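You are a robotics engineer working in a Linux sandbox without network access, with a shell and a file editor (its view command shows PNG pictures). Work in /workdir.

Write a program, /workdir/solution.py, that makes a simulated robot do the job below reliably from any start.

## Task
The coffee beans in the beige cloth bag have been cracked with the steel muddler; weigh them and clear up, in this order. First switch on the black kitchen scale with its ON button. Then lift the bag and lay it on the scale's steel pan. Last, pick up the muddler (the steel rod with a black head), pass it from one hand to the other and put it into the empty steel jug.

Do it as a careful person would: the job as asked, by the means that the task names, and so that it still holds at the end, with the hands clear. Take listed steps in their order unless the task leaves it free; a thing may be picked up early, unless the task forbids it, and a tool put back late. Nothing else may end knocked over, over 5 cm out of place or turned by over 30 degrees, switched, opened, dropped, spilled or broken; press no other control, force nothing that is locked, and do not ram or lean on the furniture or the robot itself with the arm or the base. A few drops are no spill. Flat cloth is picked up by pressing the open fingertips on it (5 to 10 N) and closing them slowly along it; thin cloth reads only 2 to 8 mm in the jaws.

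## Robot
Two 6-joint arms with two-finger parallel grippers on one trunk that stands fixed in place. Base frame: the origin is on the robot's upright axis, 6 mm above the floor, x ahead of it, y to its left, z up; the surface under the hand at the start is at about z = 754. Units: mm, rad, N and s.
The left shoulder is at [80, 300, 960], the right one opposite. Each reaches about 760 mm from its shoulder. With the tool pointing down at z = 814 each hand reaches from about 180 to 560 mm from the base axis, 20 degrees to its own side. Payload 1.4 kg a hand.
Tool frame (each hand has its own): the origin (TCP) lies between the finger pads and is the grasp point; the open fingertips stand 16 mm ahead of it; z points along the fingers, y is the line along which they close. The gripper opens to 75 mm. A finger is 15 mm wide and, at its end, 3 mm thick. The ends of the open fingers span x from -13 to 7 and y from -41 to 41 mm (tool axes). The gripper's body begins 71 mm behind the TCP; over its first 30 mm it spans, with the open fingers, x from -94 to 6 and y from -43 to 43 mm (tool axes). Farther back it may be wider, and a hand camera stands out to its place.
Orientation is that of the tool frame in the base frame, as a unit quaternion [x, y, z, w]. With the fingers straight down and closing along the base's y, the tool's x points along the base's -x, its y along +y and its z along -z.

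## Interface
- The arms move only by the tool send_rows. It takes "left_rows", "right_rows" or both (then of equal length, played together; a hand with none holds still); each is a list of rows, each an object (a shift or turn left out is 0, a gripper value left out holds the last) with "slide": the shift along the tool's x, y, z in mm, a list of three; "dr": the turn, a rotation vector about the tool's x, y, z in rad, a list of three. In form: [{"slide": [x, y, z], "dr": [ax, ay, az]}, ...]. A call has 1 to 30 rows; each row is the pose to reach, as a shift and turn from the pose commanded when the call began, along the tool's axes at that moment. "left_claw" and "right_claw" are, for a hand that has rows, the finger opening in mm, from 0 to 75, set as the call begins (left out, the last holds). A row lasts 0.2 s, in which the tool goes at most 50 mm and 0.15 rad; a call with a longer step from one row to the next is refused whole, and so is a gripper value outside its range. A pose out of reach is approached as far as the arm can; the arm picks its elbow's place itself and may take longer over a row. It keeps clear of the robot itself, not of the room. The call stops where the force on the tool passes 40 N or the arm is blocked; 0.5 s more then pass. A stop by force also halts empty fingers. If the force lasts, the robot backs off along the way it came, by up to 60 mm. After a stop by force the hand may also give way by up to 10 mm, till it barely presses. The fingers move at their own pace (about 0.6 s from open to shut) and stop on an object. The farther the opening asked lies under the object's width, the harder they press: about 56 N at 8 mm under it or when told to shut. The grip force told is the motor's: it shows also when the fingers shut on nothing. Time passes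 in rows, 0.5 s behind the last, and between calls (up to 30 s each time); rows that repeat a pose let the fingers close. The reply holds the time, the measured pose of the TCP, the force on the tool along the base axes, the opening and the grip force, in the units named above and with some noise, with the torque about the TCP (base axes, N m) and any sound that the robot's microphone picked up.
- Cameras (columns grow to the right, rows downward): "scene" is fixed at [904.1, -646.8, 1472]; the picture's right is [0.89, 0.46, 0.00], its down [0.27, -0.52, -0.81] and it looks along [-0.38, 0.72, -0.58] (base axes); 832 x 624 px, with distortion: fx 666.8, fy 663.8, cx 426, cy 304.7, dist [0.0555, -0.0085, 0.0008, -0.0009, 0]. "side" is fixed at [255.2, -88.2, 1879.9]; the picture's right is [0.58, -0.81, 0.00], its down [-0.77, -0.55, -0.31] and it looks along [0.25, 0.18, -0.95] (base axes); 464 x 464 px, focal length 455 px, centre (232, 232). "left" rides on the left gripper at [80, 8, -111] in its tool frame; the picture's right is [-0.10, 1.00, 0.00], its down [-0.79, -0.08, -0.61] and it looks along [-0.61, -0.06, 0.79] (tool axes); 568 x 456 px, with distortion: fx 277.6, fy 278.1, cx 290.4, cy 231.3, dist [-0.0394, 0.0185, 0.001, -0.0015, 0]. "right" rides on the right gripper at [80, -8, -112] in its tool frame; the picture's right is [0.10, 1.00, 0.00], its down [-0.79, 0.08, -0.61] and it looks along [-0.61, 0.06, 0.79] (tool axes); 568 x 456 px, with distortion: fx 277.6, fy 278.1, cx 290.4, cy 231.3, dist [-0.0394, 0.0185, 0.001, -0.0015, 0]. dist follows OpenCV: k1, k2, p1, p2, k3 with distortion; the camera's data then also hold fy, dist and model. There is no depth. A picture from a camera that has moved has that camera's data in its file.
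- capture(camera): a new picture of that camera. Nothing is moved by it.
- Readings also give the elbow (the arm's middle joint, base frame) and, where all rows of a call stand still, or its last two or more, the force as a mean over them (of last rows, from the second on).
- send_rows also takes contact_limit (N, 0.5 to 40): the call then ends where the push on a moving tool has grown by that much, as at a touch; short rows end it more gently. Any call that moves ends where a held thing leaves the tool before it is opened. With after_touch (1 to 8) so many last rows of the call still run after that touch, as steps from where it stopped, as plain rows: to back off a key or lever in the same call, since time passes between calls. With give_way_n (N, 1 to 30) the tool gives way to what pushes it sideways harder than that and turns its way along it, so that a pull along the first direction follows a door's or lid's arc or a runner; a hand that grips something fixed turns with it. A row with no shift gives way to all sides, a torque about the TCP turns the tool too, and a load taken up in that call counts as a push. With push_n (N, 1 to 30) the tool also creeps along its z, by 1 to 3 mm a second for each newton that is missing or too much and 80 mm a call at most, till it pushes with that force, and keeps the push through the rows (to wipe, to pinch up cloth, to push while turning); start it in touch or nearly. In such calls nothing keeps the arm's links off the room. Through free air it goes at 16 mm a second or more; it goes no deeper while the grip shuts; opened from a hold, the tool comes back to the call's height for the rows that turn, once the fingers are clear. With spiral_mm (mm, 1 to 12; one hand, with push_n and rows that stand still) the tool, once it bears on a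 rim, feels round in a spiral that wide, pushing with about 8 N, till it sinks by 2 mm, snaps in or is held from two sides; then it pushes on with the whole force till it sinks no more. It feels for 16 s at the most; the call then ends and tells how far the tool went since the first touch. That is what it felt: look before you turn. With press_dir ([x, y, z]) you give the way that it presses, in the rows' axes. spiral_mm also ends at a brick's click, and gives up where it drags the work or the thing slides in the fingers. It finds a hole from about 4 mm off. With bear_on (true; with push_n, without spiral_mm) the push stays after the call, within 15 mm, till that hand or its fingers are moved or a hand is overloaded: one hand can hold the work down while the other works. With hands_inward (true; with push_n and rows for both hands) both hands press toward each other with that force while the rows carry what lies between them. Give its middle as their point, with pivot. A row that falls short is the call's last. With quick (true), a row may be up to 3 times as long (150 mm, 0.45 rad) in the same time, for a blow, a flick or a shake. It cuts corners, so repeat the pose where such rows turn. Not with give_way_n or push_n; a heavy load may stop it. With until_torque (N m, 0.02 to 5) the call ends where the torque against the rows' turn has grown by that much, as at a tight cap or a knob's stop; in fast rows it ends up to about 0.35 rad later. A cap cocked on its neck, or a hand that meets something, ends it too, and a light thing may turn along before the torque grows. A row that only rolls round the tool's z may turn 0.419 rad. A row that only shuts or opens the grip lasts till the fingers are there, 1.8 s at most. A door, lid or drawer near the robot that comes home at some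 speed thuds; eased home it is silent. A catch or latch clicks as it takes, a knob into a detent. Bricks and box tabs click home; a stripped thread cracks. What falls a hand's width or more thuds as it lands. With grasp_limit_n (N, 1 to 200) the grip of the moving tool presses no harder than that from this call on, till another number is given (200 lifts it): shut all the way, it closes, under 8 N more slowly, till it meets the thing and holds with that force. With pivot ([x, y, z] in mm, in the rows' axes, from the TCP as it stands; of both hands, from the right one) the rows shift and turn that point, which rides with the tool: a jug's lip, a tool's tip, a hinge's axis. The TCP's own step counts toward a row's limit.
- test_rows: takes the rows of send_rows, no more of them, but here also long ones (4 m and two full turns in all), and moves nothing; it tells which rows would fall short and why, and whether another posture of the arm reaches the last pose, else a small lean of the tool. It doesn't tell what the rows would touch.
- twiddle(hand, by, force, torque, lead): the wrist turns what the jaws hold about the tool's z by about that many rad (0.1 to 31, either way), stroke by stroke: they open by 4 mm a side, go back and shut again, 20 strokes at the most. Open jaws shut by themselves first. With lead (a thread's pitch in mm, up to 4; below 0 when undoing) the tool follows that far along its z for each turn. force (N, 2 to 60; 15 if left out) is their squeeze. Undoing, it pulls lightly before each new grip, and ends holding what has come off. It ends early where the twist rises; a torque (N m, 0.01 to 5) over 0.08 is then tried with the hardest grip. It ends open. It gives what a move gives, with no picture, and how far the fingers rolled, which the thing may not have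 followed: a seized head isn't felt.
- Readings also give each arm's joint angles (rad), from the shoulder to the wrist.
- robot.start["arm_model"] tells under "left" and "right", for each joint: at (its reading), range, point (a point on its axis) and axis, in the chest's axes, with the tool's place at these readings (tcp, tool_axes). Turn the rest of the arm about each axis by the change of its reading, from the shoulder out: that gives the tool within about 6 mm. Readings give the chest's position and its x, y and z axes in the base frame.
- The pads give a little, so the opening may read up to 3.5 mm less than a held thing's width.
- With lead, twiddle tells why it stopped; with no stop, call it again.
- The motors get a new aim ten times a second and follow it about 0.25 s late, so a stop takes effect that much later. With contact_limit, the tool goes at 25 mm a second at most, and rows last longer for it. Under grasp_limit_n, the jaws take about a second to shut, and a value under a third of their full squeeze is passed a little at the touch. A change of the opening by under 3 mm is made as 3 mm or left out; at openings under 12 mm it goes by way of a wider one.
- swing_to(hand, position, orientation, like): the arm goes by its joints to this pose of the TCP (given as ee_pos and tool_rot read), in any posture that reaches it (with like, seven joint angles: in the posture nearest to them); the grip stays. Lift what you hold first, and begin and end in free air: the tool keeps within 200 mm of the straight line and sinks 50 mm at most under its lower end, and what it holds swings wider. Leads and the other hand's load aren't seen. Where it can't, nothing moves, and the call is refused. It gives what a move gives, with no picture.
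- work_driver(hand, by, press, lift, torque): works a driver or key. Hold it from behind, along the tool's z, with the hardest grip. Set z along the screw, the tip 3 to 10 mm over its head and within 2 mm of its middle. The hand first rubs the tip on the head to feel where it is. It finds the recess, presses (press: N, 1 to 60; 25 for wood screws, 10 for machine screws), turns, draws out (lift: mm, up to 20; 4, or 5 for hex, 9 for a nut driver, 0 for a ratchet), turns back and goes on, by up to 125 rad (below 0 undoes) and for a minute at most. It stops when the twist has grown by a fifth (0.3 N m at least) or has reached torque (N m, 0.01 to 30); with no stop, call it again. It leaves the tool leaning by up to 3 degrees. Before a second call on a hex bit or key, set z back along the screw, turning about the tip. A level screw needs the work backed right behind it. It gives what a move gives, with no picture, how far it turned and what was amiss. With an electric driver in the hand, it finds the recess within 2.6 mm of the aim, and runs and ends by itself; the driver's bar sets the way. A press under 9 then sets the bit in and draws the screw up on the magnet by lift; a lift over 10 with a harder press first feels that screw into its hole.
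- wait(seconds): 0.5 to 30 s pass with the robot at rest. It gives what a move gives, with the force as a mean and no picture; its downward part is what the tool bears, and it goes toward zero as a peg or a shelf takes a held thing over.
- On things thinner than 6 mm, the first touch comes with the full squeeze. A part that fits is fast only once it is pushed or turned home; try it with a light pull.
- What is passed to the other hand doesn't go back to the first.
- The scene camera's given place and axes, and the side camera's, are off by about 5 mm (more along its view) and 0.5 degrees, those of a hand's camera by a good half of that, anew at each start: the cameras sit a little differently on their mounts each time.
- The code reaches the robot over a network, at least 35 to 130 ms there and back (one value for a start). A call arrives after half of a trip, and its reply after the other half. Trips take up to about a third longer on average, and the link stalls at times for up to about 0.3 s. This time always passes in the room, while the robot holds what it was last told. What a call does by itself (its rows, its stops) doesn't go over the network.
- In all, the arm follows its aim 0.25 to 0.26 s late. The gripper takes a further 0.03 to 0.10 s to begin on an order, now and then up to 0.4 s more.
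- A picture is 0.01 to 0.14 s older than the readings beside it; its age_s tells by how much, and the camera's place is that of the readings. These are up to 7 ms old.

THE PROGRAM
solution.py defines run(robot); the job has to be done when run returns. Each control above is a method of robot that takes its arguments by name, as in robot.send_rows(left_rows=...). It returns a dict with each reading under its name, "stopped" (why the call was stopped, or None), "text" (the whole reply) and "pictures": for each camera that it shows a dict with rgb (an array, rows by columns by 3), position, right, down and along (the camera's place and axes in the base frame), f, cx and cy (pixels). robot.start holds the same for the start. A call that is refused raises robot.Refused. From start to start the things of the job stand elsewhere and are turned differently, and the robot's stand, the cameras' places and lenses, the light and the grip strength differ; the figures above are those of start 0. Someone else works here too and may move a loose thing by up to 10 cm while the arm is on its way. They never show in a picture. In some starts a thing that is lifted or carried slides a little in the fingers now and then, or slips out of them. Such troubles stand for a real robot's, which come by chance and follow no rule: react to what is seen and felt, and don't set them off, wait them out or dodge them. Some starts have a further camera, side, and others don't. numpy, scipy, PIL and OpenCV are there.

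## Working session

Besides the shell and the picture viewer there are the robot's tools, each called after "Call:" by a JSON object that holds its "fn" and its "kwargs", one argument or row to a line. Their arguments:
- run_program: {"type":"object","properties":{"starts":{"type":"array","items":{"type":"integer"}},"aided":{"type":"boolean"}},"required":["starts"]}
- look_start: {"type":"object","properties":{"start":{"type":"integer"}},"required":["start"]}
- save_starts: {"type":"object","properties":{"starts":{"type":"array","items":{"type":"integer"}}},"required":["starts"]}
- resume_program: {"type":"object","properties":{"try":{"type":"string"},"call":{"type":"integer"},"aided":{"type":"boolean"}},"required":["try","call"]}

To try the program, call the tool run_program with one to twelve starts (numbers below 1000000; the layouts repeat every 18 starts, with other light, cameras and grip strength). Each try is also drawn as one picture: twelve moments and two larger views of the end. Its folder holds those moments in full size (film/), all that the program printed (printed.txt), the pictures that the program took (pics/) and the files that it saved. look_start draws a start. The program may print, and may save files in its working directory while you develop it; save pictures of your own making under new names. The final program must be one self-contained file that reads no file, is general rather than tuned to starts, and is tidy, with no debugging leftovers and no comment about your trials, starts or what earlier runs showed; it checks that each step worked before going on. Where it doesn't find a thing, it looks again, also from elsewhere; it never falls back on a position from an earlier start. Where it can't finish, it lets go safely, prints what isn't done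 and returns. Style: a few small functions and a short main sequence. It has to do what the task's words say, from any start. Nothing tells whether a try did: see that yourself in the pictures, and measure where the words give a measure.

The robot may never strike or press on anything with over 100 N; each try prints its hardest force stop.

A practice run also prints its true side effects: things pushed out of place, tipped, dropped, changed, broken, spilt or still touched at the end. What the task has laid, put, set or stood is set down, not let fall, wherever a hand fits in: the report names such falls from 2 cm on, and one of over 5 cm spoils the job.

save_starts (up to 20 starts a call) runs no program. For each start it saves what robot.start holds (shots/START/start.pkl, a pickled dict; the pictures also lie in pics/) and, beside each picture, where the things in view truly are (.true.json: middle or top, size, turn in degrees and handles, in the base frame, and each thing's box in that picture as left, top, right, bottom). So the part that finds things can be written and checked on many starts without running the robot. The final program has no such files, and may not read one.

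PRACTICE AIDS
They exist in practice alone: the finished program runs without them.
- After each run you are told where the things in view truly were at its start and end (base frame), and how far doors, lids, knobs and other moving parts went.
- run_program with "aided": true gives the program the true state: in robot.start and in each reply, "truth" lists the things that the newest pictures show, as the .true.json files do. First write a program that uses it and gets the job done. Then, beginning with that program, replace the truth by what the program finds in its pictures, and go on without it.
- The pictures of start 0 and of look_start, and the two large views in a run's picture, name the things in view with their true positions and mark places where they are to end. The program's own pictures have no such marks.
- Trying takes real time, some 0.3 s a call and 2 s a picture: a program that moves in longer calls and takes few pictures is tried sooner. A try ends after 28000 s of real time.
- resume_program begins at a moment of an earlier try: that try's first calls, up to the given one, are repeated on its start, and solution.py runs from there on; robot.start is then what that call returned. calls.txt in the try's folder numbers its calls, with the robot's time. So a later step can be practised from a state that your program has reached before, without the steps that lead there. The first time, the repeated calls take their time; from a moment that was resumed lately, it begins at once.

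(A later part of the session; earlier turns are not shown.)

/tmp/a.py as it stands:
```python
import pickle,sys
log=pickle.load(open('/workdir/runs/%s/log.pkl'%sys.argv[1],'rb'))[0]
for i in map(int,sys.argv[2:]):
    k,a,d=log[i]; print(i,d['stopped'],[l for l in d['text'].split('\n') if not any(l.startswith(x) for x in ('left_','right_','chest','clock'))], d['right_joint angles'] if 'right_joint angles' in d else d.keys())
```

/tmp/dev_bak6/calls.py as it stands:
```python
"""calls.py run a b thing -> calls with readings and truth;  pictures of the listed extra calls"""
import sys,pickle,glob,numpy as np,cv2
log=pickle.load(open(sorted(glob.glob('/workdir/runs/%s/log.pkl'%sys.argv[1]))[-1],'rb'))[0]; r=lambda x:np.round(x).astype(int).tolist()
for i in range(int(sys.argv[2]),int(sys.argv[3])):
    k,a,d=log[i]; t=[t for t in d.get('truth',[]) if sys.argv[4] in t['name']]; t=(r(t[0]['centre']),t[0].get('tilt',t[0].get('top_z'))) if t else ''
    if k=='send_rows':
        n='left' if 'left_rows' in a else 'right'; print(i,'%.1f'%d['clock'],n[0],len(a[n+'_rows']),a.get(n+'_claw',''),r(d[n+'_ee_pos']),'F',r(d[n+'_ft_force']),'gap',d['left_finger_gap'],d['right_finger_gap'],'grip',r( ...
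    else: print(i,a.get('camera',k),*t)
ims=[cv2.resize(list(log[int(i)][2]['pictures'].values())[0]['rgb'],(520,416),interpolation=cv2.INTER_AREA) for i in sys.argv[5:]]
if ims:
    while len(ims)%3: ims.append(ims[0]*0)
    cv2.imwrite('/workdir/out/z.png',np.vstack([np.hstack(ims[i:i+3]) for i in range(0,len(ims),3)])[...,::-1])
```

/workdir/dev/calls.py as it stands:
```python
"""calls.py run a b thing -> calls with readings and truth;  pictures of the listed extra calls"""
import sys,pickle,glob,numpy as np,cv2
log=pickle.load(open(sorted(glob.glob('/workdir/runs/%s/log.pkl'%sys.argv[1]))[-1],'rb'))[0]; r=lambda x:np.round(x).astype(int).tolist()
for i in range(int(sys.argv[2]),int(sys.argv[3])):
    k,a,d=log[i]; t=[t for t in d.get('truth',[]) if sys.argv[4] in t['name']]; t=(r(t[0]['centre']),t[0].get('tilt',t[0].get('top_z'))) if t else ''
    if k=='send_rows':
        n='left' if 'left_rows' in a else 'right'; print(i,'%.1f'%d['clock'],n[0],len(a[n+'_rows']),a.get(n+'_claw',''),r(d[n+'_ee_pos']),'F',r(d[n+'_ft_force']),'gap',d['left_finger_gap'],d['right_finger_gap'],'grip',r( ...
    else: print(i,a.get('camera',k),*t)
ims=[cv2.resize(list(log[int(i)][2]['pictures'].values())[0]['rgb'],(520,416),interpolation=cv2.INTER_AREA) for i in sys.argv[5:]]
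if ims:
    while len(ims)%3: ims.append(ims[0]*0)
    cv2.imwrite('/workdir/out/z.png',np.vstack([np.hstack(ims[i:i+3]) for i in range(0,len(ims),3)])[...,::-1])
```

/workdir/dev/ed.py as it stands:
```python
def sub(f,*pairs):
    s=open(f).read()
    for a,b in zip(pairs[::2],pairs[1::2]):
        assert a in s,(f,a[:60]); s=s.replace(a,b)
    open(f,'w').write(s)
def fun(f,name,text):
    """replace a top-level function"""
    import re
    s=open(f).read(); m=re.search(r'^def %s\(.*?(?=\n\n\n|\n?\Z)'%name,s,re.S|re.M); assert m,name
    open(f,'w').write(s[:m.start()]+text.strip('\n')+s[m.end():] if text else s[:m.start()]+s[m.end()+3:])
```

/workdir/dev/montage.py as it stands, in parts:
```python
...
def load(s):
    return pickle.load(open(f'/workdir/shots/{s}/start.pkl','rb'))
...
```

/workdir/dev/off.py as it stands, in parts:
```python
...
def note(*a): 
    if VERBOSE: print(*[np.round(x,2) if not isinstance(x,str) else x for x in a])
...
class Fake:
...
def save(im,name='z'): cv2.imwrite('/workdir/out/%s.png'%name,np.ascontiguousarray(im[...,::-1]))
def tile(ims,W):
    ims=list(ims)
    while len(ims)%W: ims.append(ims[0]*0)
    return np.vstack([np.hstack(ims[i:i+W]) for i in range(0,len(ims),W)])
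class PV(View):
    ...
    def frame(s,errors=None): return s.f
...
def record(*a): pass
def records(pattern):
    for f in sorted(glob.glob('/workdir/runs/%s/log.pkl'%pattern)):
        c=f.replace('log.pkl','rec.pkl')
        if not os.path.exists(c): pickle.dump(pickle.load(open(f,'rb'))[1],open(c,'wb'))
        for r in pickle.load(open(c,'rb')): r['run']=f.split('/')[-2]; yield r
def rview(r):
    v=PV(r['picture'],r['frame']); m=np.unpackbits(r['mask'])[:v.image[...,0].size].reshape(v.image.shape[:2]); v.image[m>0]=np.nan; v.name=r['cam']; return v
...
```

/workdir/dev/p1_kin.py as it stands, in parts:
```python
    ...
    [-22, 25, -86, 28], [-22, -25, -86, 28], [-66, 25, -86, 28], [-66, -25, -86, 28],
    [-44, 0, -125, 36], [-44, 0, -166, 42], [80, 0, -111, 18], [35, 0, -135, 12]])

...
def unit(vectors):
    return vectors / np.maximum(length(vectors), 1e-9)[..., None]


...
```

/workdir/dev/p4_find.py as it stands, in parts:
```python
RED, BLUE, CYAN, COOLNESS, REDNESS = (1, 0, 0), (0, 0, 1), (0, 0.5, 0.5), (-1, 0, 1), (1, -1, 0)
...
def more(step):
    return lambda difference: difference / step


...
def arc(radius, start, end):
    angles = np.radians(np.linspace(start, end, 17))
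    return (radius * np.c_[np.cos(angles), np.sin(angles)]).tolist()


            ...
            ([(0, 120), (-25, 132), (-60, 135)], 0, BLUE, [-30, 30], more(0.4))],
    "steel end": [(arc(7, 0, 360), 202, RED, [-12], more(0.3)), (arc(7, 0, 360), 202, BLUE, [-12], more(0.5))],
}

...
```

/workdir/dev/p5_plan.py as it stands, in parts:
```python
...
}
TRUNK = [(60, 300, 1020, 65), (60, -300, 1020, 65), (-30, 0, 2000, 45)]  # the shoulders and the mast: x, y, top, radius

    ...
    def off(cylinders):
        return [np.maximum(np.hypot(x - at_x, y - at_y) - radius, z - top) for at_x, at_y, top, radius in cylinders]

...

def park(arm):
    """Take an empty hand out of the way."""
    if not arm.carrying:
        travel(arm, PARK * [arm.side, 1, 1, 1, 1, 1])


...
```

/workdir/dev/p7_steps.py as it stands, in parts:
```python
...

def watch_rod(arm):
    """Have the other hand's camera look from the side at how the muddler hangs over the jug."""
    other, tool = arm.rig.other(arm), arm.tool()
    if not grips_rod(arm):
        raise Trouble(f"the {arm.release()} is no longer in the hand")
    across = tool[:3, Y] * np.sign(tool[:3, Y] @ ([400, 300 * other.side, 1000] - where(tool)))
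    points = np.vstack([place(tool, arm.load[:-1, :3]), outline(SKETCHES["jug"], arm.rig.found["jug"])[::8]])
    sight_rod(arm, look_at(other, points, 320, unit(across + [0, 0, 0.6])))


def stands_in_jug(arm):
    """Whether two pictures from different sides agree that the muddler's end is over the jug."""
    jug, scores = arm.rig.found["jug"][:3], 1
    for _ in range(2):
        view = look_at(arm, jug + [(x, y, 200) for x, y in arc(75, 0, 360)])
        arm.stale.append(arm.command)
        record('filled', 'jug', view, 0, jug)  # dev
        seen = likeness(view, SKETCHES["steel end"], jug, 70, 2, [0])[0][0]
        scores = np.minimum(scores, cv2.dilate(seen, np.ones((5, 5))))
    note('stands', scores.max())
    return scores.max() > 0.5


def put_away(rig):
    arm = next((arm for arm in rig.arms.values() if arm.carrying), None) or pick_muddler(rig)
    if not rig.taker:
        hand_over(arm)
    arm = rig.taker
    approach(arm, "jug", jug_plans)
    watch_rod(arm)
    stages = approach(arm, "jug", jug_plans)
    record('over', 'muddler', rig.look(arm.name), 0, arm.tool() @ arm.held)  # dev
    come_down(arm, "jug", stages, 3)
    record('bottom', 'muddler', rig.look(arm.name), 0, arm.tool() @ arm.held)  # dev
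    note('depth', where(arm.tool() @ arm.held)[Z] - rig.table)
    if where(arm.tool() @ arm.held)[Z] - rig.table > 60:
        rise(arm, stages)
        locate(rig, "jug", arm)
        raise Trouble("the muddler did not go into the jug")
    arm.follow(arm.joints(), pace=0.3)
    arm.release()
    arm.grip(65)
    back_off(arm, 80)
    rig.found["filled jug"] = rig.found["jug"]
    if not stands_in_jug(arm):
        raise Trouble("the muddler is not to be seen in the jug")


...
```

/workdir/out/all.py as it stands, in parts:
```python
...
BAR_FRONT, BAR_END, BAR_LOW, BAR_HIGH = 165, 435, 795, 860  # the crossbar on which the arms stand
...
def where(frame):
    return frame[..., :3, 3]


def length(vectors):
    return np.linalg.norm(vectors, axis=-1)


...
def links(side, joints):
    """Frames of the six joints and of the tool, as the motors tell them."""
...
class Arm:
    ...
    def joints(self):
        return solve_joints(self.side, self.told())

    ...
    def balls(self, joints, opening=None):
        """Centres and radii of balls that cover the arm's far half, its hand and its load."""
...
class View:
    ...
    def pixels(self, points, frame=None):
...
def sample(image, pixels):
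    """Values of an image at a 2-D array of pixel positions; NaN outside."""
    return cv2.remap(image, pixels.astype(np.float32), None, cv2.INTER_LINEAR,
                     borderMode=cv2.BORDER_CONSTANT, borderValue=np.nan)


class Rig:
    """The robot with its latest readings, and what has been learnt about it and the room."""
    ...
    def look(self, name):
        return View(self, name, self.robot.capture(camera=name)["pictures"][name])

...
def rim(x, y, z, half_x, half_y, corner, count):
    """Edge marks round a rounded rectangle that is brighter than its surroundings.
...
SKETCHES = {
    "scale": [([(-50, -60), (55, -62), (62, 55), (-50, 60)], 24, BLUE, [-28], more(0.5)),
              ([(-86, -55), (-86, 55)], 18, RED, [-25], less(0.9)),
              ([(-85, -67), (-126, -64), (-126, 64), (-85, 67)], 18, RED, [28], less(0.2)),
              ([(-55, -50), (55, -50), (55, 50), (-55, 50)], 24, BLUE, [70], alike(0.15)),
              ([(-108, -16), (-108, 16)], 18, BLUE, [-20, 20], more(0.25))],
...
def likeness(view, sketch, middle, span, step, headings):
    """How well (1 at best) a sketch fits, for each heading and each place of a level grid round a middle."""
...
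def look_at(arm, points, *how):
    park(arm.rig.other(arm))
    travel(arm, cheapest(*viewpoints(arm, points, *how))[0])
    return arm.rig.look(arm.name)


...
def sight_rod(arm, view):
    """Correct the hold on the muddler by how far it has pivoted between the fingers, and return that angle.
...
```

Call:
{"fn": "run_program", "kwargs": {
  "starts": [60,96,92,98,81,83,88,85,89,90],
  "aided": true
}}

```text
start 60: the program ran to its end; ended at 359 s after 211 calls; force stops 0; side effects: none; picture: runs/025_start60/film.png
truly, at the start (base frame, mm): power button middle [279.0, -149.0, 782.0], slid to -0.0 (shut 0.0, open 1.0); cloth bag middle [734.0, -390.0, 796.0]; scale pan top [308.0, -263.0, 789.0], turned -142.0 degrees; steel muddler middle [180.0, -487.0, 778.0], turned -142.0 degrees; steel milk jug middle [426.0, -89.0, 820.0], turned 98.0 degrees; kitchen scale middle [290.0, -239.0, 777.0], turned -142.0 degrees; tare button middle [204.0, -208.0, 782.0], slid to -0.0 (shut 0.0, open 1.0); clear plastic cup middle [484.0, -598.0, 815.0], turned -122.0 degrees; round wooden board middle [705.0, -437.0, 778.0], turned -142.0 degrees; drawstring middle [742.0, -290.0, 773.0]; filter plate middle [459.0, -717.0, 887.0], turned -142.0 degrees; measuring jug middle [453.0, -698.0, 824.0], turned 108.0 degrees; coffee drip filter middle [459.0, -717.0, 931.0], turned -142.0 degrees; filter lid middle [459.0, -717.0, 987.0], turned -142.0 degrees
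truly, at the end (base frame, mm): cloth bag middle [302.0, -261.0, 804.0]; scale pan top [308.0, -263.0, 789.0], turned -142.0 degrees; steel muddler middle [412.0, -95.0, 875.0], turned -130.0 degrees; steel milk jug middle [426.0, -89.0, 820.0], turned 98.0 degrees; drawstring middle [234.0, -223.0, 795.0]; kitchen scale middle [290.0, -239.0, 777.0], turned -142.0 degrees; tare button middle [204.0, -208.0, 782.0], slid to -0.0 (shut 0.0, open 1.0); clear plastic cup middle [484.0, -598.0, 815.0], turned -122.0 degrees; filter lid middle [459.0, -717.0, 987.0], turned -142.0 degrees; coffee drip filter middle [459.0, -717.0, 931.0], turned -142.0 degrees; filter plate middle [459.0, -717.0, 887.0], turned -142.0 degrees; measuring jug middle [453.0, -698.0, 824.0], turned 108.0 degrees; blue-handled spoon middle [148.0, -804.0, 853.0], turned 38.0 degrees; grey plastic tub middle [31.0, -736.0, 826.0], turned -142.0 degrees
truly, parts that move: power button slides from 0 (shut) to 1 (open) mm: -0 at the start, -0 to 1.2 on the way, -0 at the end; tare button slides from 0 (shut) to 1 (open) mm: -0 at the start, -0 to -0 on the way, -0 at the end; wire clasp turns from 0 (shut) to 100 (open) degrees: -0 at the start, -0 to -0 on the way, -0 at the end; swing stopper turns from 0 (shut) to 110 (open) degrees: 0 at the start, 0 to 0 on the way, 0 at the end; whisk turns from 0 (shut) to 360 (open) degrees: 0.1 at the start, 0.1 to 0.1 on the way, 0.1 at the end
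Done.

start 96: the program ran to its end; ended at 360 s after 212 calls; force stops 0; side effects: none; picture: runs/025_start96/film.png
truly, at the start (base frame, mm): power button middle [279.0, -149.0, 782.0], slid to -0.0 (shut 0.0, open 1.0); cloth bag middle [734.0, -390.0, 796.0]; scale pan top [308.0, -263.0, 789.0], turned -142.0 degrees; steel muddler middle [180.0, -487.0, 778.0], turned -142.0 degrees; steel milk jug middle [426.0, -89.0, 820.0], turned 98.0 degrees; kitchen scale middle [290.0, -239.0, 777.0], turned -142.0 degrees; tare button middle [204.0, -208.0, 782.0], slid to -0.0 (shut 0.0, open 1.0); clear plastic cup middle [484.0, -598.0, 815.0], turned -122.0 degrees; drawstring middle [742.0, -290.0, 773.0]; round wooden board middle [705.0, -437.0, 778.0], turned -142.0 degrees; measuring jug middle [453.0, -698.0, 824.0], turned 108.0 degrees; filter plate middle [459.0, -717.0, 887.0], turned -142.0 degrees; coffee drip filter middle [459.0, -717.0, 931.0], turned -142.0 degrees; filter lid middle [459.0, -717.0, 987.0], turned -142.0 degrees
truly, at the end (base frame, mm): power button middle [279.0, -149.0, 782.0], slid to -0.0 (shut 0.0, open 1.0); cloth bag middle [306.0, -256.0, 806.0]; scale pan top [308.0, -263.0, 789.0], turned -142.0 degrees; steel muddler middle [413.0, -94.0, 875.0], turned -133.0 degrees; steel milk jug middle [426.0, -89.0, 820.0], turned 98.0 degrees; kitchen scale middle [290.0, -239.0, 777.0], turned -142.0 degrees; drawstring middle [239.0, -220.0, 791.0]; clear plastic cup middle [484.0, -598.0, 815.0], turned -122.0 degrees; filter lid middle [459.0, -717.0, 987.0], turned -142.0 degrees; coffee drip filter middle [459.0, -717.0, 931.0], turned -142.0 degrees; filter plate middle [459.0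, -717.0, 887.0], turned -142.0 degrees; measuring jug middle [453.0, -698.0, 824.0], turned 108.0 degrees; blue-handled spoon middle [148.0, -804.0, 853.0], turned 38.0 degrees; grey plastic tub middle [31.0, -736.0, 826.0], turned -142.0 degrees
truly, parts that move: power button slides from 0 (shut) to 1 (open) mm: -0 at the start, -0 to 1.2 on the way, -0 at the end; tare button slides from 0 (shut) to 1 (open) mm: -0 at the start, -0 to -0 on the way, -0 at the end; kettle lid turns from 0 (shut) to 82 (open) degrees: -0 at the start, -0 to -0 on the way, -0 at the end; wire clasp turns from 0 (shut) to 100 (open) degrees: -0 at the start, -0 to -0 on the way, -0 at the end; swing stopper turns from 0 (shut) to 110 (open) degrees: 0 at the start, 0 to 0 on the way, 0 at the end; whisk turns from 0 (shut) to 360 (open) degrees: 0.1 at the start, 0.1 to 0.1 on the way, 0.1 at the end
weigh_bag: the right arm fell short
Done.

start 92: the program ran to its end; ended at 357 s after 200 calls; force stops 0; side effects: none; picture: runs/025_start92/film.png
truly, at the start (base frame, mm): power button middle [227.0, -178.0, 770.0], slid to -0.0 (shut 0.0, open 1.0); cloth bag middle [695.0, -394.0, 784.0]; scale pan top [263.0, -291.0, 777.0], turned -138.0 degrees; steel muddler middle [147.0, -521.0, 766.0], turned -138.0 degrees; steel milk jug middle [474.0, -133.0, 808.0], turned 8.0 degrees; kitchen scale middle [243.0, -268.0, 765.0], turned -138.0 degrees; drawstring middle [697.0, -294.0, 761.0]; clear plastic cup middle [456.0, -615.0, 803.0], turned -118.0 degrees; round wooden board middle [669.0, -443.0, 766.0], turned -138.0 degrees; filter plate middle [439.0, -735.0, 875.0], turned -138.0 degrees; coffee drip filter middle [439.0, -735.0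, 919.0], turned -138.0 degrees; measuring jug middle [431.0, -717.0, 812.0], turned 112.0 degrees; filter lid middle [439.0, -735.0, 975.0], turned -138.0 degrees
truly, at the end (base frame, mm): power button middle [227.0, -178.0, 770.0], slid to -0.0 (shut 0.0, open 1.0); cloth bag middle [263.0, -301.0, 790.0]; scale pan top [263.0, -291.0, 777.0], turned -138.0 degrees; steel muddler middle [445.0, -118.0, 861.0], turned -124.0 degrees; steel milk jug middle [474.0, -133.0, 808.0], turned 8.0 degrees; kitchen scale middle [243.0, -268.0, 765.0], turned -138.0 degrees; drawstring middle [362.0, -296.0, 763.0]; clear plastic cup middle [456.0, -615.0, 803.0], turned -118.0 degrees; filter lid middle [439.0, -735.0, 975.0], turned -138.0 degrees; coffee drip filter middle [439.0, -735.0, 919.0], turned -138.0 degrees; filter plate middle [439.0, -735.0, 875.0], turned -138.0 degrees; measuring jug middle [431.0, -717.0, 812.0], turned 112.0 degrees
truly, parts that move: power button slides from 0 (shut) to 1 (open) mm: -0 at the start, -0 to 1.2 on the way, -0 at the end; tare button slides from 0 (shut) to 1 (open) mm: -0 at the start, -0 to -0 on the way, -0 at the end; wire clasp turns from 0 (shut) to 100 (open) degrees: -0 at the start, -0 to -0 on the way, -0 at the end; swing stopper turns from 0 (shut) to 110 (open) degrees: 0 at the start, 0 to 0 on the way, 0 at the end; frother button slides from 0 (shut) to 1 (open) mm: -0 at the start, -0 to -0 on the way, -0 at the end
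Done.

start 98: the program ran to its end; ended at 333 s after 198 calls; force stops 0; side effects: none; picture: runs/025_start98/film.png
truly, at the start (base frame, mm): power button middle [188.0, 334.0, 782.0], slid to -0.0 (shut 0.0, open 1.0); cloth bag middle [408.0, 799.0, 795.0]; scale pan top [301.0, 368.0, 789.0], turned -49.0 degrees; steel muddler middle [530.0, 250.0, 777.0], turned -49.0 degrees; steel milk jug middle [78.0, 577.0, 820.0], turned -143.0 degrees; kitchen scale middle [278.0, 349.0, 777.0], turned -49.0 degrees; tare button middle [251.0, 261.0, 782.0], slid to -0.0 (shut 0.0, open 1.0); tall glass middle [681.0, -282.0, 840.0], turned -49.0 degrees; clear plastic cup middle [627.0, 559.0, 814.0], turned -29.0 degrees; filter plate middle [747.0, 540.0, 887.0], turned -49.0 degrees; measuring jug middle [729.0, 533.0, 824.0], turned -159.0 degrees; coffee drip filter middle [747.0, 540.0, 930.0], turned -49.0 degrees; filter lid middle [747.0, 540.0, 987.0], turned -49.0 degrees; grey plastic tub middle [786.0, 112.0, 826.0], turned -49.0 degrees; kettle switch middle [803.0, -477.0, 803.0], turned to 0.0 degrees (shut 0.0, open 14.0)
truly, at the end (base frame, mm): power button middle [188.0, 334.0, 782.0], slid to -0.0 (shut 0.0, open 1.0); cloth bag middle [298.0, 368.0, 806.0]; scale pan top [301.0, 368.0, 789.0], turned -49.0 degrees; steel muddler middle [103.0, 571.0, 871.0], turned 10.0 degrees; steel milk jug middle [78.0, 576.0, 820.0], turned -143.0 degrees; kitchen scale middle [278.0, 349.0, 777.0], turned -49.0 degrees
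truly, parts that move: power button slides from 0 (shut) to 1 (open) mm: -0 at the start, -0 to 0.8 on the way, -0 at the end; tare button slides from 0 (shut) to 1 (open) mm: -0 at the start, -0 to -0 on the way, -0 at the end; kettle switch turns from 0 (shut) to 14 (open) degrees: 0 at the start, 0 to 0 on the way, 0 at the end; wire clasp turns from 0 (shut) to 100 (open) degrees: -0 at the start, -0 to -0 on the way, -0 at the end; swing stopper turns from 0 (shut) to 110 (open) degrees: 0 at the start, 0 to 0 on the way, 0 at the end; whisk turns from 0 (shut) to 360 (open) degrees: 0.1 at the start, 0.1 to 0.1 on the way, 0.1 at the end
Done.

start 81: the program ran to its end; ended at 356 s after 209 calls; force stops 0; side effects: none; picture: runs/025_start81/film.png
truly, at the start (base frame, mm): power button middle [273.0, -173.0, 773.0], slid to -0.0 (shut 0.0, open 1.0); cloth bag middle [742.0, -386.0, 787.0]; scale pan top [309.0, -286.0, 781.0], turned -138.0 degrees; steel muddler middle [194.0, -517.0, 769.0], turned -138.0 degrees; steel milk jug middle [431.0, -194.0, 812.0], turned -55.0 degrees; kitchen scale middle [289.0, -263.0, 769.0], turned -138.0 degrees; tare button middle [202.0, -237.0, 773.0], slid to -0.0 (shut 0.0, open 1.0); clear plastic cup middle [505.0, -609.0, 806.0], turned -118.0 degrees; drawstring middle [744.0, -286.0, 764.0]; round wooden board middle [716.0, -435.0, 769.0], turned -138.0 degrees; filter plate middle [488.0, -729.0, 879.0], turned -138.0 degrees; coffee drip filter middle [488.0, -729.0, 922.0], turned -138.0 degrees; measuring jug middle [480.0, -711.0, 815.0], turned 112.0 degrees; filter lid middle [488.0, -729.0, 978.0], turned -138.0 degrees
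truly, at the end (base frame, mm): power button middle [273.0, -173.0, 773.0], slid to -0.0 (shut 0.0, open 1.0); cloth bag middle [309.0, -282.0, 796.0]; scale pan top [309.0, -286.0, 781.0], turned -138.0 degrees; steel muddler middle [408.0, -160.0, 859.0], turned -131.0 degrees; steel milk jug middle [431.0, -194.0, 812.0], turned -55.0 degrees; kitchen scale middle [289.0, -263.0, 769.0], turned -138.0 degrees; drawstring middle [225.0, -242.0, 780.0]; clear plastic cup middle [505.0, -609.0, 806.0], turned -118.0 degrees; filter lid middle [488.0, -729.0, 978.0], turned -138.0 degrees; coffee drip filter middle [488.0, -729.0, 922.0], turned -138.0 degrees; filter plate middle [488.0, -729.0, 879.0], turned -138.0 degrees; measuring jug middle [480.0, -711.0, 815.0], turned 112.0 degrees
truly, parts that move: power button slides from 0 (shut) to 1 (open) mm: -0 at the start, -0 to 1.2 on the way, -0 at the end; tare button slides from 0 (shut) to 1 (open) mm: -0 at the start, -0 to -0 on the way, -0 at the end; wire clasp turns from 0 (shut) to 100 (open) degrees: -0 at the start, -0 to -0 on the way, -0 at the end; swing stopper turns from 0 (shut) to 110 (open) degrees: 0 at the start, 0 to 0 on the way, 0 at the end; frother button slides from 0 (shut) to 1 (open) mm: -0 at the start, -0 to -0 on the way, -0 at the end
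Done.

start 83: the program ran to its end; ended at 343 s after 206 calls; force stops 0; side effects: none; picture: runs/025_start83/film.png
truly, at the start (base frame, mm): power button middle [274.0, -147.0, 771.0], slid to -0.0 (shut 0.0, open 1.0); cloth bag middle [770.0, -285.0, 785.0]; scale pan top [327.0, -253.0, 778.0], turned -129.0 degrees; steel muddler middle [249.0, -499.0, 767.0], turned -129.0 degrees; steel milk jug middle [554.0, 35.0, 809.0], turned 12.0 degrees; kitchen scale middle [304.0, -234.0, 766.0], turned -129.0 degrees; tare button middle [213.0, -222.0, 771.0], slid to -0.0 (shut 0.0, open 1.0); clear plastic cup middle [570.0, -542.0, 804.0], turned -109.0 degrees; round wooden board middle [752.0, -338.0, 767.0], turned -129.0 degrees; drawstring middle [756.0, -186.0, 762.0]; filter plate middle [572.0, -663.0, 876.0], turned -129.0 degrees; coffee drip filter middle [572.0, -663.0, 920.0], turned -129.0 degrees; measuring jug middle [562.0, -647.0, 813.0], turned 121.0 degrees; filter lid middle [572.0, -663.0, 976.0], turned -129.0 degrees
truly, at the end (base frame, mm): cloth bag middle [317.0, -235.0, 793.0]; scale pan top [327.0, -253.0, 778.0], turned -129.0 degrees; steel muddler middle [517.0, 40.0, 864.0], turned -115.0 degrees; steel milk jug middle [554.0, 35.0, 809.0], turned 12.0 degrees; drawstring middle [241.0, -215.0, 783.0]; tare button middle [213.0, -222.0, 771.0], slid to -0.0 (shut 0.0, open 1.0); kitchen scale middle [304.0, -234.0, 766.0], turned -129.0 degrees; clear plastic cup middle [570.0, -542.0, 804.0], turned -109.0 degrees; filter lid middle [572.0, -663.0, 976.0], turned -129.0 degrees; grey plastic tub middle [157.0, -775.0, 815.0], turned -129.0 degrees; coffee drip filter middle [572.0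, -663.0, 920.0], turned -129.0 degrees; filter plate middle [572.0, -663.0, 876.0], turned -129.0 degrees; blue-handled spoon middle [287.0, -815.0, 842.0], turned 51.0 degrees
truly, parts that move: power button slides from 0 (shut) to 1 (open) mm: -0 at the start, -0 to 1 on the way, -0 at the end; tare button slides from 0 (shut) to 1 (open) mm: -0 at the start, -0 to -0 on the way, -0 at the end; wire clasp turns from 0 (shut) to 100 (open) degrees: -0 at the start, -0 to -0 on the way, -0 at the end; swing stopper turns from 0 (shut) to 110 (open) degrees: 0 at the start, 0 to 0 on the way, 0 at the end; frother button slides from 0 (shut) to 1 (open) mm: -0 at the start, -0 to -0 on the way, -0 at the end
Done.

start 88: the program ran to its end; ended at 323 s after 193 calls; force stops 0; side effects: none; picture: runs/025_start88/film.png
truly, at the start (base frame, mm): power button middle [274.0, -199.0, 783.0], slid to -0.0 (shut 0.0, open 1.0); cloth bag middle [750.0, -396.0, 797.0]; scale pan top [314.0, -310.0, 790.0], turned -136.0 degrees; steel muddler middle [207.0, -545.0, 779.0], turned -136.0 degrees; steel milk jug middle [606.0, -56.0, 821.0], turned -169.0 degrees; kitchen scale middle [293.0, -288.0, 778.0], turned -136.0 degrees; tare button middle [205.0, -265.0, 783.0], slid to -0.0 (shut 0.0, open 1.0); clear plastic cup middle [520.0, -627.0, 816.0], turned -116.0 degrees; drawstring middle [748.0, -296.0, 774.0]; round wooden board middle [725.0, -446.0, 779.0], turned -136.0 degrees
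truly, at the end (base frame, mm): cloth bag middle [314.0, -304.0, 806.0]; scale pan top [314.0, -310.0, 790.0], turned -136.0 degrees; steel muddler middle [610.0, -42.0, 871.0], turned -109.0 degrees; steel milk jug middle [606.0, -56.0, 821.0], turned -169.0 degrees; drawstring middle [222.0, -274.0, 794.0]; kitchen scale middle [293.0, -288.0, 778.0], turned -136.0 degrees; tare button middle [205.0, -265.0, 783.0], slid to -0.0 (shut 0.0, open 1.0); clear plastic cup middle [520.0, -627.0, 816.0], turned -116.0 degrees; filter lid middle [507.0, -747.0, 988.0], turned -136.0 degrees; coffee drip filter middle [507.0, -747.0, 932.0], turned -136.0 degrees
truly, parts that move: power button slides from 0 (shut) to 1 (open) mm: -0 at the start, -0 to 1.2 on the way, -0 at the end; tare button slides from 0 (shut) to 1 (open) mm: -0 at the start, -0 to -0 on the way, -0 at the end; wire clasp turns from 0 (shut) to 100 (open) degrees: -0 at the start, -0 to -0 on the way, -0 at the end; swing stopper turns from 0 (shut) to 110 (open) degrees: 0 at the start, 0 to 0 on the way, 0 at the end; frother button slides from 0 (shut) to 1 (open) mm: -0 at the start, -0 to -0 on the way, -0 at the end
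Done.

start 85: the program ran to its end; ended at 351 s after 204 calls; force stops 0; side effects: none; picture: runs/025_start85/film.png
truly, at the start (base frame, mm): power button middle [343.0, 112.0, 786.0], slid to -0.0 (shut 0.0, open 1.0); cloth bag middle [790.0, 368.0, 800.0]; scale pan top [456.0, 76.0, 794.0], turned -84.0 degrees; steel muddler middle [576.0, -153.0, 782.0], turned -84.0 degrees; steel milk jug middle [457.0, 418.0, 825.0], turned -48.0 degrees; kitchen scale middle [426.0, 72.0, 782.0], turned -84.0 degrees; tare button middle [353.0, 16.0, 786.0], slid to -0.0 (shut 0.0, open 1.0); grey plastic tub middle [707.0, -412.0, 830.0], turned -84.0 degrees; drawstring middle [710.0, 428.0, 777.0]; tall glass middle [396.0, -675.0, 845.0], turned -84.0 degrees; dish rack middle [755.0, -472.0, 842.0], turned -84.0 degrees; long steel spoon middle [811.0, -388.0, 838.0], turned -84.0 degrees; steel drain tray middle [759.0, -486.0, 778.0], turned -84.0 degrees; blue-handled spoon middle [827.0, -349.0, 857.0], turned 96.0 degrees; round wooden board middle [815.0, 318.0, 782.0], turned -84.0 degrees
truly, at the end (base frame, mm): power button middle [343.0, 112.0, 786.0], slid to -0.0 (shut 0.0, open 1.0); cloth bag middle [459.0, 77.0, 811.0]; scale pan top [456.0, 76.0, 794.0], turned -84.0 degrees; steel muddler middle [427.0, 421.0, 879.0], turned -59.0 degrees; steel milk jug middle [457.0, 418.0, 825.0], turned -48.0 degrees; tall glass middle [396.0, -675.0, 845.0], turned -84.0 degrees; drawstring middle [381.0, 114.0, 800.0]; kitchen scale middle [426.0, 72.0, 782.0], turned -84.0 degrees
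truly, parts that move: power button slides from 0 (shut) to 1 (open) mm: -0 at the start, -0 to 1.2 on the way, -0 at the end; tare button slides from 0 (shut) to 1 (open) mm: -0 at the start, -0 to -0 on the way, -0 at the end; frother button slides from 0 (shut) to 1 (open) mm: -0 at the start, -0 to -0 on the way, -0 at the end; wire clasp turns from 0 (shut) to 100 (open) degrees: -0 at the start, -0 to -0 on the way, -0 at the end; swing stopper turns from 0 (shut) to 110 (open) degrees: 0 at the start, 0 to 0 on the way, 0 at the end
Done.

start 89: the program ran to its end; ended at 357 s after 206 calls; force stops 0; side effects: none; picture: runs/025_start89/film.png
truly, at the start (base frame, mm): power button middle [372.0, 77.0, 784.0], slid to -0.0 (shut 0.0, open 1.0); cloth bag middle [815.0, 339.0, 798.0]; scale pan top [485.0, 42.0, 791.0], turned -83.0 degrees; steel muddler middle [608.0, -184.0, 780.0], turned -83.0 degrees; steel milk jug middle [515.0, 240.0, 822.0], turned -74.0 degrees; kitchen scale middle [455.0, 39.0, 779.0], turned -83.0 degrees; tare button middle [383.0, -18.0, 784.0], slid to -0.0 (shut 0.0, open 1.0); drawstring middle [734.0, 398.0, 775.0]; grey plastic tub middle [743.0, -442.0, 828.0], turned -83.0 degrees; tall glass middle [435.0, -709.0, 842.0], turned -83.0 degrees; dish rack middle [792.0, -501.0, 840.0], turned -83.0 degrees
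truly, at the end (base frame, mm): power button middle [372.0, 77.0, 784.0], slid to -0.0 (shut 0.0, open 1.0); cloth bag middle [481.0, 39.0, 806.0]; scale pan top [485.0, 42.0, 791.0], turned -83.0 degrees; steel muddler middle [489.0, 254.0, 877.0], turned -82.0 degrees; steel milk jug middle [514.0, 240.0, 822.0], turned -74.0 degrees; tall glass middle [435.0, -709.0, 842.0], turned -83.0 degrees; drawstring middle [398.0, 77.0, 792.0]; tare button middle [383.0, -18.0, 784.0], slid to -0.0 (shut 0.0, open 1.0)
truly, parts that move: power button slides from 0 (shut) to 1 (open) mm: -0 at the start, -0 to 1.1 on the way, -0 at the end; tare button slides from 0 (shut) to 1 (open) mm: -0 at the start, -0 to -0 on the way, -0 at the end; wire clasp turns from 0 (shut) to 100 (open) degrees: -0 at the start, -0 to -0 on the way, -0 at the end; swing stopper turns from 0 (shut) to 110 (open) degrees: 0 at the start, 0 to 0 on the way, 0 at the end; whisk turns from 0 (shut) to 360 (open) degrees: 0.1 at the start, 0.1 to 0.1 on the way, 0.1 at the end
Done.

start 90: the program ran to its end; ended at 343 s after 198 calls; force stops 0; side effects: none; picture: runs/025_start90/film.png
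truly, at the start (base frame, mm): power button middle [351.0, 51.0, 771.0], slid to -0.0 (shut 0.0, open 1.0); cloth bag middle [816.0, 273.0, 785.0]; scale pan top [460.0, 6.0, 778.0], turned -88.0 degrees; steel muddler middle [563.0, -230.0, 767.0], turned -88.0 degrees; steel milk jug middle [484.0, 242.0, 809.0], turned -28.0 degrees; tare button middle [354.0, -45.0, 771.0], slid to -0.0 (shut 0.0, open 1.0); kitchen scale middle [430.0, 5.0, 766.0], turned -88.0 degrees; grey plastic tub middle [676.0, -499.0, 815.0], turned -88.0 degrees; drawstring middle [740.0, 339.0, 762.0]; dish rack middle [719.0, -562.0, 827.0], turned -88.0 degrees; long steel spoon middle [781.0, -482.0, 822.0], turned -88.0 degrees; blue-handled spoon middle [800.0, -444.0, 842.0], turned 92.0 degrees; steel drain tray middle [721.0, -576.0, 762.0], turned -88.0 degrees; tall glass middle [346.0, -738.0, 829.0], turned -88.0 degrees
truly, at the end (base frame, mm): power button middle [351.0, 51.0, 771.0], slid to -0.0 (shut 0.0, open 1.0); cloth bag middle [456.0, 1.0, 796.0]; scale pan top [460.0, 6.0, 778.0], turned -88.0 degrees; steel muddler middle [444.0, 263.0, 862.0], turned -67.0 degrees; steel milk jug middle [484.0, 242.0, 809.0], turned -28.0 degrees; tall glass middle [346.0, -738.0, 829.0], turned -88.0 degrees; tare button middle [354.0, -45.0, 771.0], slid to -0.0 (shut 0.0, open 1.0); drawstring middle [376.0, 32.0, 780.0]
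truly, parts that move: power button slides from 0 (shut) to 1 (open) mm: -0 at the start, -0 to 1.2 on the way, -0 at the end; tare button slides from 0 (shut) to 1 (open) mm: -0 at the start, -0 to -0 on the way, -0 at the end; wire clasp turns from 0 (shut) to 100 (open) degrees: -0 at the start, -0 to -0 on the way, -0 at the end; swing stopper turns from 0 (shut) to 110 (open) degrees: 0 at the start, 0 to 0 on the way, 0 at the end; whisk turns from 0 (shut) to 360 (open) degrees: 0.1 at the start, 0.1 to 0.1 on the way, 0.1 at the end
Done.
```

```bash
cd /workdir/dev; grep -B6 -A4 TROUBLE ../runs/025_start96/notes.txt | cut -c1-120; n=$(grep TROUBLE ../runs/025_start96/notes.txt | cut -d' ' -f1); python3 /tmp/a.py 025_start96 $n | cut -c1-400; python3 calls.py 025_start96 $((n-3)) $((n+3)) "cloth bag"; for s in 60 96 92 98 81 83 88 85 89 90; do grep -h "pivot\|stands\|depth" ../runs/025_start$s/notes.txt | cut -d' ' -f2- | tr '\n' ';'; echo; done
```

```text
101 hover scale scene 1.0 [-4.5, -0.88, -0.0, -0.05]
102 hover scale side 0.44 [-53.44, -106.11, 0.0, -0.99]
104 hover scale right 0.35 [54.31, -67.75, -0.0, -3.2]
108 hover scale scene 0.45 [-128.59, 83.91, 0.0, -2.15]
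109 hover scale side 0.49 [41.33, 28.74, 0.0, 0.29]
111 hover scale right 0.41 [-46.19, -125.47, -0.0, -1.3]
113 TROUBLE the right arm fell short
113 plan 0.18 195 [-0.23, -0.1, 2.47, 0.41, -0.67, -1.17]
113 carry 237.26
116 beyond [4.01, 3.87, 3.63]
117 hover scale scene 0.88 [6.61, 3.05, -0.0, 0.08]
113 None ["right joints allow a turn about the tool's z of: [0.698, -3.665]"] [0.618, -0.246, 0.0, 2.239, 1.058, 2.361, 1.356]
110 left [318, -260, 833] 861.0
111 right [318, -259, 833] 861.0
112 193.4 r 6  [285, -245, 843] F [0, 0, 1] gap 75.0 1.6 grip 60 [318, -259, 822] 853.0
113 196.6 r 13  [286, -248, 949] F [0, 0, -4] gap 75.0 1.6 grip 60 [316, -260, 926] 954.0
114 203.6 r 30  [320, -287, 965] F [4, -3, 2] gap 75.0 1.6 grip 60 [325, -255, 946] 974.0
115 205.2 r 5  [307, -287, 948] F [4, -1, 0] gap 75.0 1.2 grip 60 [306, -255, 928] 958.0
pivot left 1.5 0.71 0.44;pivot right -1.0 0.51 0.14;depth 5.64;stands 1.0;
pivot left 0.5 0.5 0.33;pivot right -1.0 0.54 0.22;depth 6.8;stands 1.0;
pivot left -0.5 0.56 0.24;pivot right 0.0 0.48 0.23;depth 6.33;stands 0.54;
pivot left 0.0 0.6 0.3;pivot right 7.0 0.55 0.4;depth 6.01;stands 1.0;
pivot left -1.0 0.56 0.32;pivot right -0.5 0.55 0.33;depth 3.71;stands 0.77;
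pivot left -2.5 0.48 0.39;pivot right 0.5 0.54 0.24;depth 2.75;stands 1.0;
pivot left 1.0 0.54 0.25;pivot right 0.0 0.49 0.3;depth 1.51;stands 1.0;
pivot left 0.0 0.76 0.29;pivot right -1.0 0.66 0.49;depth 6.98;stands 0.65;
pivot left 0.0 0.86 0.25;pivot right -1.0 0.45 0.24;depth -0.67;stands 0.89;
pivot left -0.5 0.65 0.37;pivot right 0.0 0.53 0.2;depth 5.48;stands 0.91;
```

```bash
cd /workdir/dev && python3 /tmp/a.py 025_start96 107 112 | cut -c1-400; cat g9.py; cat > h8.py <<'E'
from off import *
log,rec=pickle.load(open('/workdir/runs/025_start96/log.pkl','rb')); rig=Rig(Fake(log[0][2])); rig.reply=log[112][2]; arm=rig.arms['right']; arm.frames=lambda j,e=None: links(arm.side,j)
c,r=arm.balls(arm.joints()); x,y,z=c.T; dd=np.array([x-BAR_FRONT,z-BAR_HIGH,BAR_LOW-z,abs(y)-BAR_END]); print(arm.joints(),(dd.max(0)-r).round(),(np.hypot(x-60,y+300)-r).round(),c[14])
E
python3 h8.py; grep -n plan ../runs/025_start96/notes.txt | sed -n 18,26p
```

```text
107 None ["right joints allow a turn about the tool's z of: [0.524, -3.84]"] [0.625, -0.084, 0.0, 2.515, 0.618, 2.365, 1.368]
112 None ["right hand out of reach, approached as far as the arm can: row 3 (row 3: the arm would meet the robot's body; short by 6.0 mm and 0.0 rad)", "right joints allow a turn about the tool's z of: [0.524, 0.0]"] [0.63, -0.042, 0.0, 2.539, 0.557, 2.363, 1.374]
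from off import *
R=[r for r in records('022*') if r['tag']=='filled']; ims=[]
for a,b in zip(R[::2],R[1::2]):
    jug=a['pose']; sc=1; s1=[]
    for r in(a,b):
        seen=likeness(rview(r),SKETCHES['steel end'],jug,70,2,[0])[0][0]; sc=np.minimum(sc,cv2.dilate(seen,np.ones((5,5)))); s1.append(seen.max())
    for r,s in zip((a,b),s1): ims.append(label(plan(rview(r),shift(*jug)@shift(z=202),75,75,.75),'%s %d %d'%(r['run'][9:],100*s,100*sc.max())))
save(tile(ims,8))
[ 0.63 -0.04  2.3   0.8   0.79  1.38] [121. 117. 110. 103.  96.  83. 112.  99.  81.  45. 104.  68.  65.  88.   9.  40. 322. 269. 215. 162.] [231. 227. 223. 215. 214. 198. 225. 210. 212. 165. 224. 180. 179. 168. 184. 192. -33.  31.  97. 162.] [ 192.2  -146.94  863.15]
51:74 plan 2.28 3541 [-0.03, 0.44, 1.01, 1.08, 0.08, -1.52]
54:77 plan 0.46 465 [-0.13, 1.14, 0.61, 0.59, 0.05, -0.08]
62:97 plan 0.18 960 [0.63, 0.01, 2.34, 0.7, 0.8, 1.37]
72:113 plan 0.18 195 [-0.23, -0.1, 2.47, 0.41, -0.67, -1.17]
82:133 plan 1.61 3755 [-0.17, -0.32, 1.77, 1.32, -0.09, -0.91]
85:135 plan 2.31 2626 [-1.08, 0.06, 1.49, 1.59, 0.04, 0.76]
87:138 plan 0.87 3847 [-0.96, 0.57, 0.73, 1.47, -0.07, 1.37]
89:141 plan 2.31 2626 [-1.07, 0.06, 1.49, 1.59, 0.04, 0.76]
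92:144 plan 1.65 319 [-0.98, 0.43, 2.03, 0.92, 0.06, -0.14]
```

```bash
cd /workdir/dev && sed -i "s/records('022\*')/records(sys.argv[1])/" g9.py && python3 g9.py '025*'
```

```text
(no output)
```

View /workdir/out/z.png

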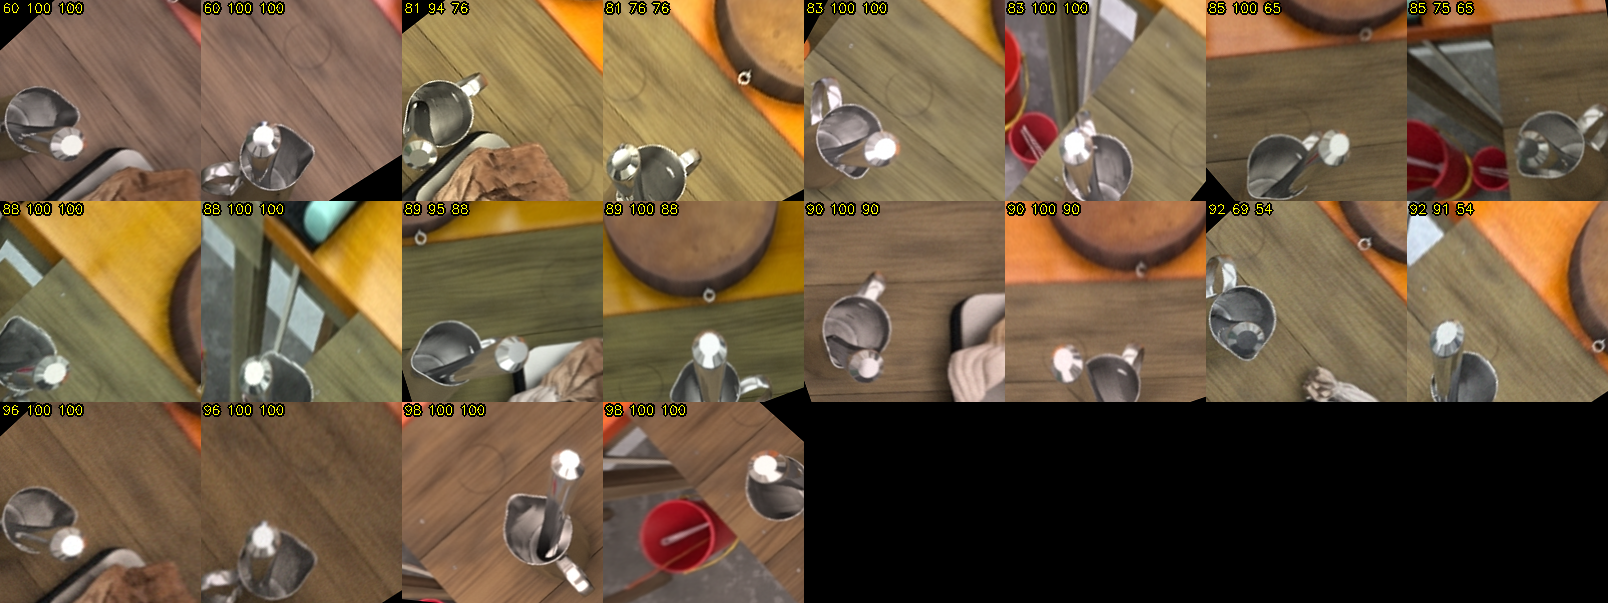

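```bash
cd /workdir/dev && cat > h9.py <<'E'
from off import *
from collections import defaultdict
G=defaultdict(list)
for r in records('02[235]_*'):
    if r['tag']=='measure' and r['name']=='jug' and r['score']>.6: G[r['run']].append(r)
o=[]
for k,R in G.items():
    if len(R)<2: continue
    jug=R[-1]['pose'][:3]
    S=[cv2.dilate(likeness(rview(r),SKETCHES['steel end'],jug,70,2,[0])[0][0],np.ones((5,5))) for r in R[-4:]]
    o.append((round(float(np.sort(S,0)[-2].max()),2),len(S),int(min(length(where(a['frame'])-where(b['frame'])) for a in R for b in R if a is not b))))
print(sorted(o)[::-1])
E
OMP_NUM_THREADS=1 python3 h9.py
```

```text
[(1.0, 4, 2), (1.0, 3, 2), (1.0, 2, 4), (0.99, 4, 1), (0.99, 2, 1), (0.98, 2, 4), (0.98, 2, 4), (0.97, 4, 1), (0.97, 2, 0), (0.96, 3, 92), (0.96, 2, 4), (0.94, 2, 2), (0.93, 3, 90), (0.93, 2, 4), (0.93, 2, 2), (0.92, 2, 2), (0.91, 4, 0), (0.91, 2, 3), (0.91, 2, 1), (0.9, 2, 57), (0.9, 2, 3), (0.88, 3, 139), (0.88, 2, 1), (0.84, 2, 2), (0.84, 2, 1), (0.77, 2, 156), (0.75, 3, 137), (0.59, 2, 188), (0.54, 2, 150), (0.51, 2, 248), (0.48, 2, 268), (0.48, 2, 267), (0.44, 2, 267), (0.38, 2, 342)]
```

```bash
cd /workdir/dev && cat > /tmp/e.py <<'E'
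import sys; sys.path.insert(0,'/workdir/dev')
from ed import *
sub('p1_kin.py','[80, 0, -111, 18]','[80, 0, -111, 25]')
sub('p5_plan.py','(60, 300, 1020, 65), (60, -300, 1020, 65)','(60, 300, 1020, 58), (60, -300, 1020, 58)')
sub('p4_find.py','''    "steel end": [(arc(7, 0, 360), 202, RED, [-12], more(0.3)), (arc(7, 0, 360), 202, BLUE, [-12], more(0.5))],
''','')
sub('p7_steps.py','''    sight_rod(arm, look_at(other, points, 320, unit(across + [0, 0, 0.6])))
''','''    view = look_at(other, points, 320, unit(across + [0, 0, 0.6]))
    sight_rod(arm, view)
    return view
''','''hangs over the jug."""''','''hangs over the jug. Returns that view."""''',
'''    watch_rod(arm)
''','''    empty = watch_rod(arm)
''','''    if not stands_in_jug(arm):
''','''    park(arm)
    if not stands_in_jug(empty, rig.look(empty.name), rig.found["jug"][:3]):
''')
fun('p7_steps.py','stands_in_jug','''
def stands_in_jug(before, after, jug):
    """Whether two pictures from one place show the jug unchanged, and a rod's width of change just over its rim."""
    sideways = unit(np.cross(where(before.frame()) - jug, [0, 0, 1]))

    def changed(half_width, heights):
        points = [[jug + u * sideways + [0, 0, z] for u in range(-half_width, half_width)] for z in heights]
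        old, new = (sample(cv2.GaussianBlur(view.image, (0, 0), 1), view.pixels(points)) for view in (before, after))
        return np.median((length(new - old) > 0.2).sum(1))

    record('filled', 'jug', after, 0, jug)  # dev
    note('stands', changed(60, range(120, 146)), changed(35, range(15, 75)))
    return changed(60, range(120, 146)) > 8 and changed(35, range(15, 75)) < 35
''')
E
python3 /tmp/e.py; cat > h9.py <<'E'
import off
from off import *
from collections import defaultdict
G=defaultdict(list); N=[]; off.note=lambda *a:N.append('%d/%d'%a[1:]); ims=[]
for r in records('02[35]_*'): G[r['run']].append(r)
for k,R in G.items():
    W=[r for r in R if r['tag']=='rod']
    if len(W)<2: continue
    w=W[-1]; H=[r for r in R if r['tag']=='hover' and r['name']=='jug' and r['cam']==w['cam']]; N.clear()
    for h in H: stands_in_jug(rview(w),rview(h),w['found']['jug'][:3])
    print(k[-2:],*N,end='; ')
    if k[-2:] in('98','85','88'): ims.append(cv2.resize(H[-1]['picture']['rgb'],(520,416)))
save(tile(ims,3))
E
OMP_NUM_THREADS=1 python3 h9.py
```

```text
54 2/0 26/0; 56 0/0 39/0; 61 0/0 20/0; 68 0/3 22/6; 69 6/8 31/0; 70 0/0 28/0; 71 0/0 110/70; 72 0/0 52/36; 73 24/3 56/4; 80 42/30 18/3; 60 0/0 19/0; 81 3/3 25/0; 83 0/0 29/0; 85 7/6 25/0; 88 0/2 27/3; 89 0/0 29/0; 90 0/0 22/0; 92 3/3 49/49; 96 0/0 20/0; 98 0/1 48/32; 
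```

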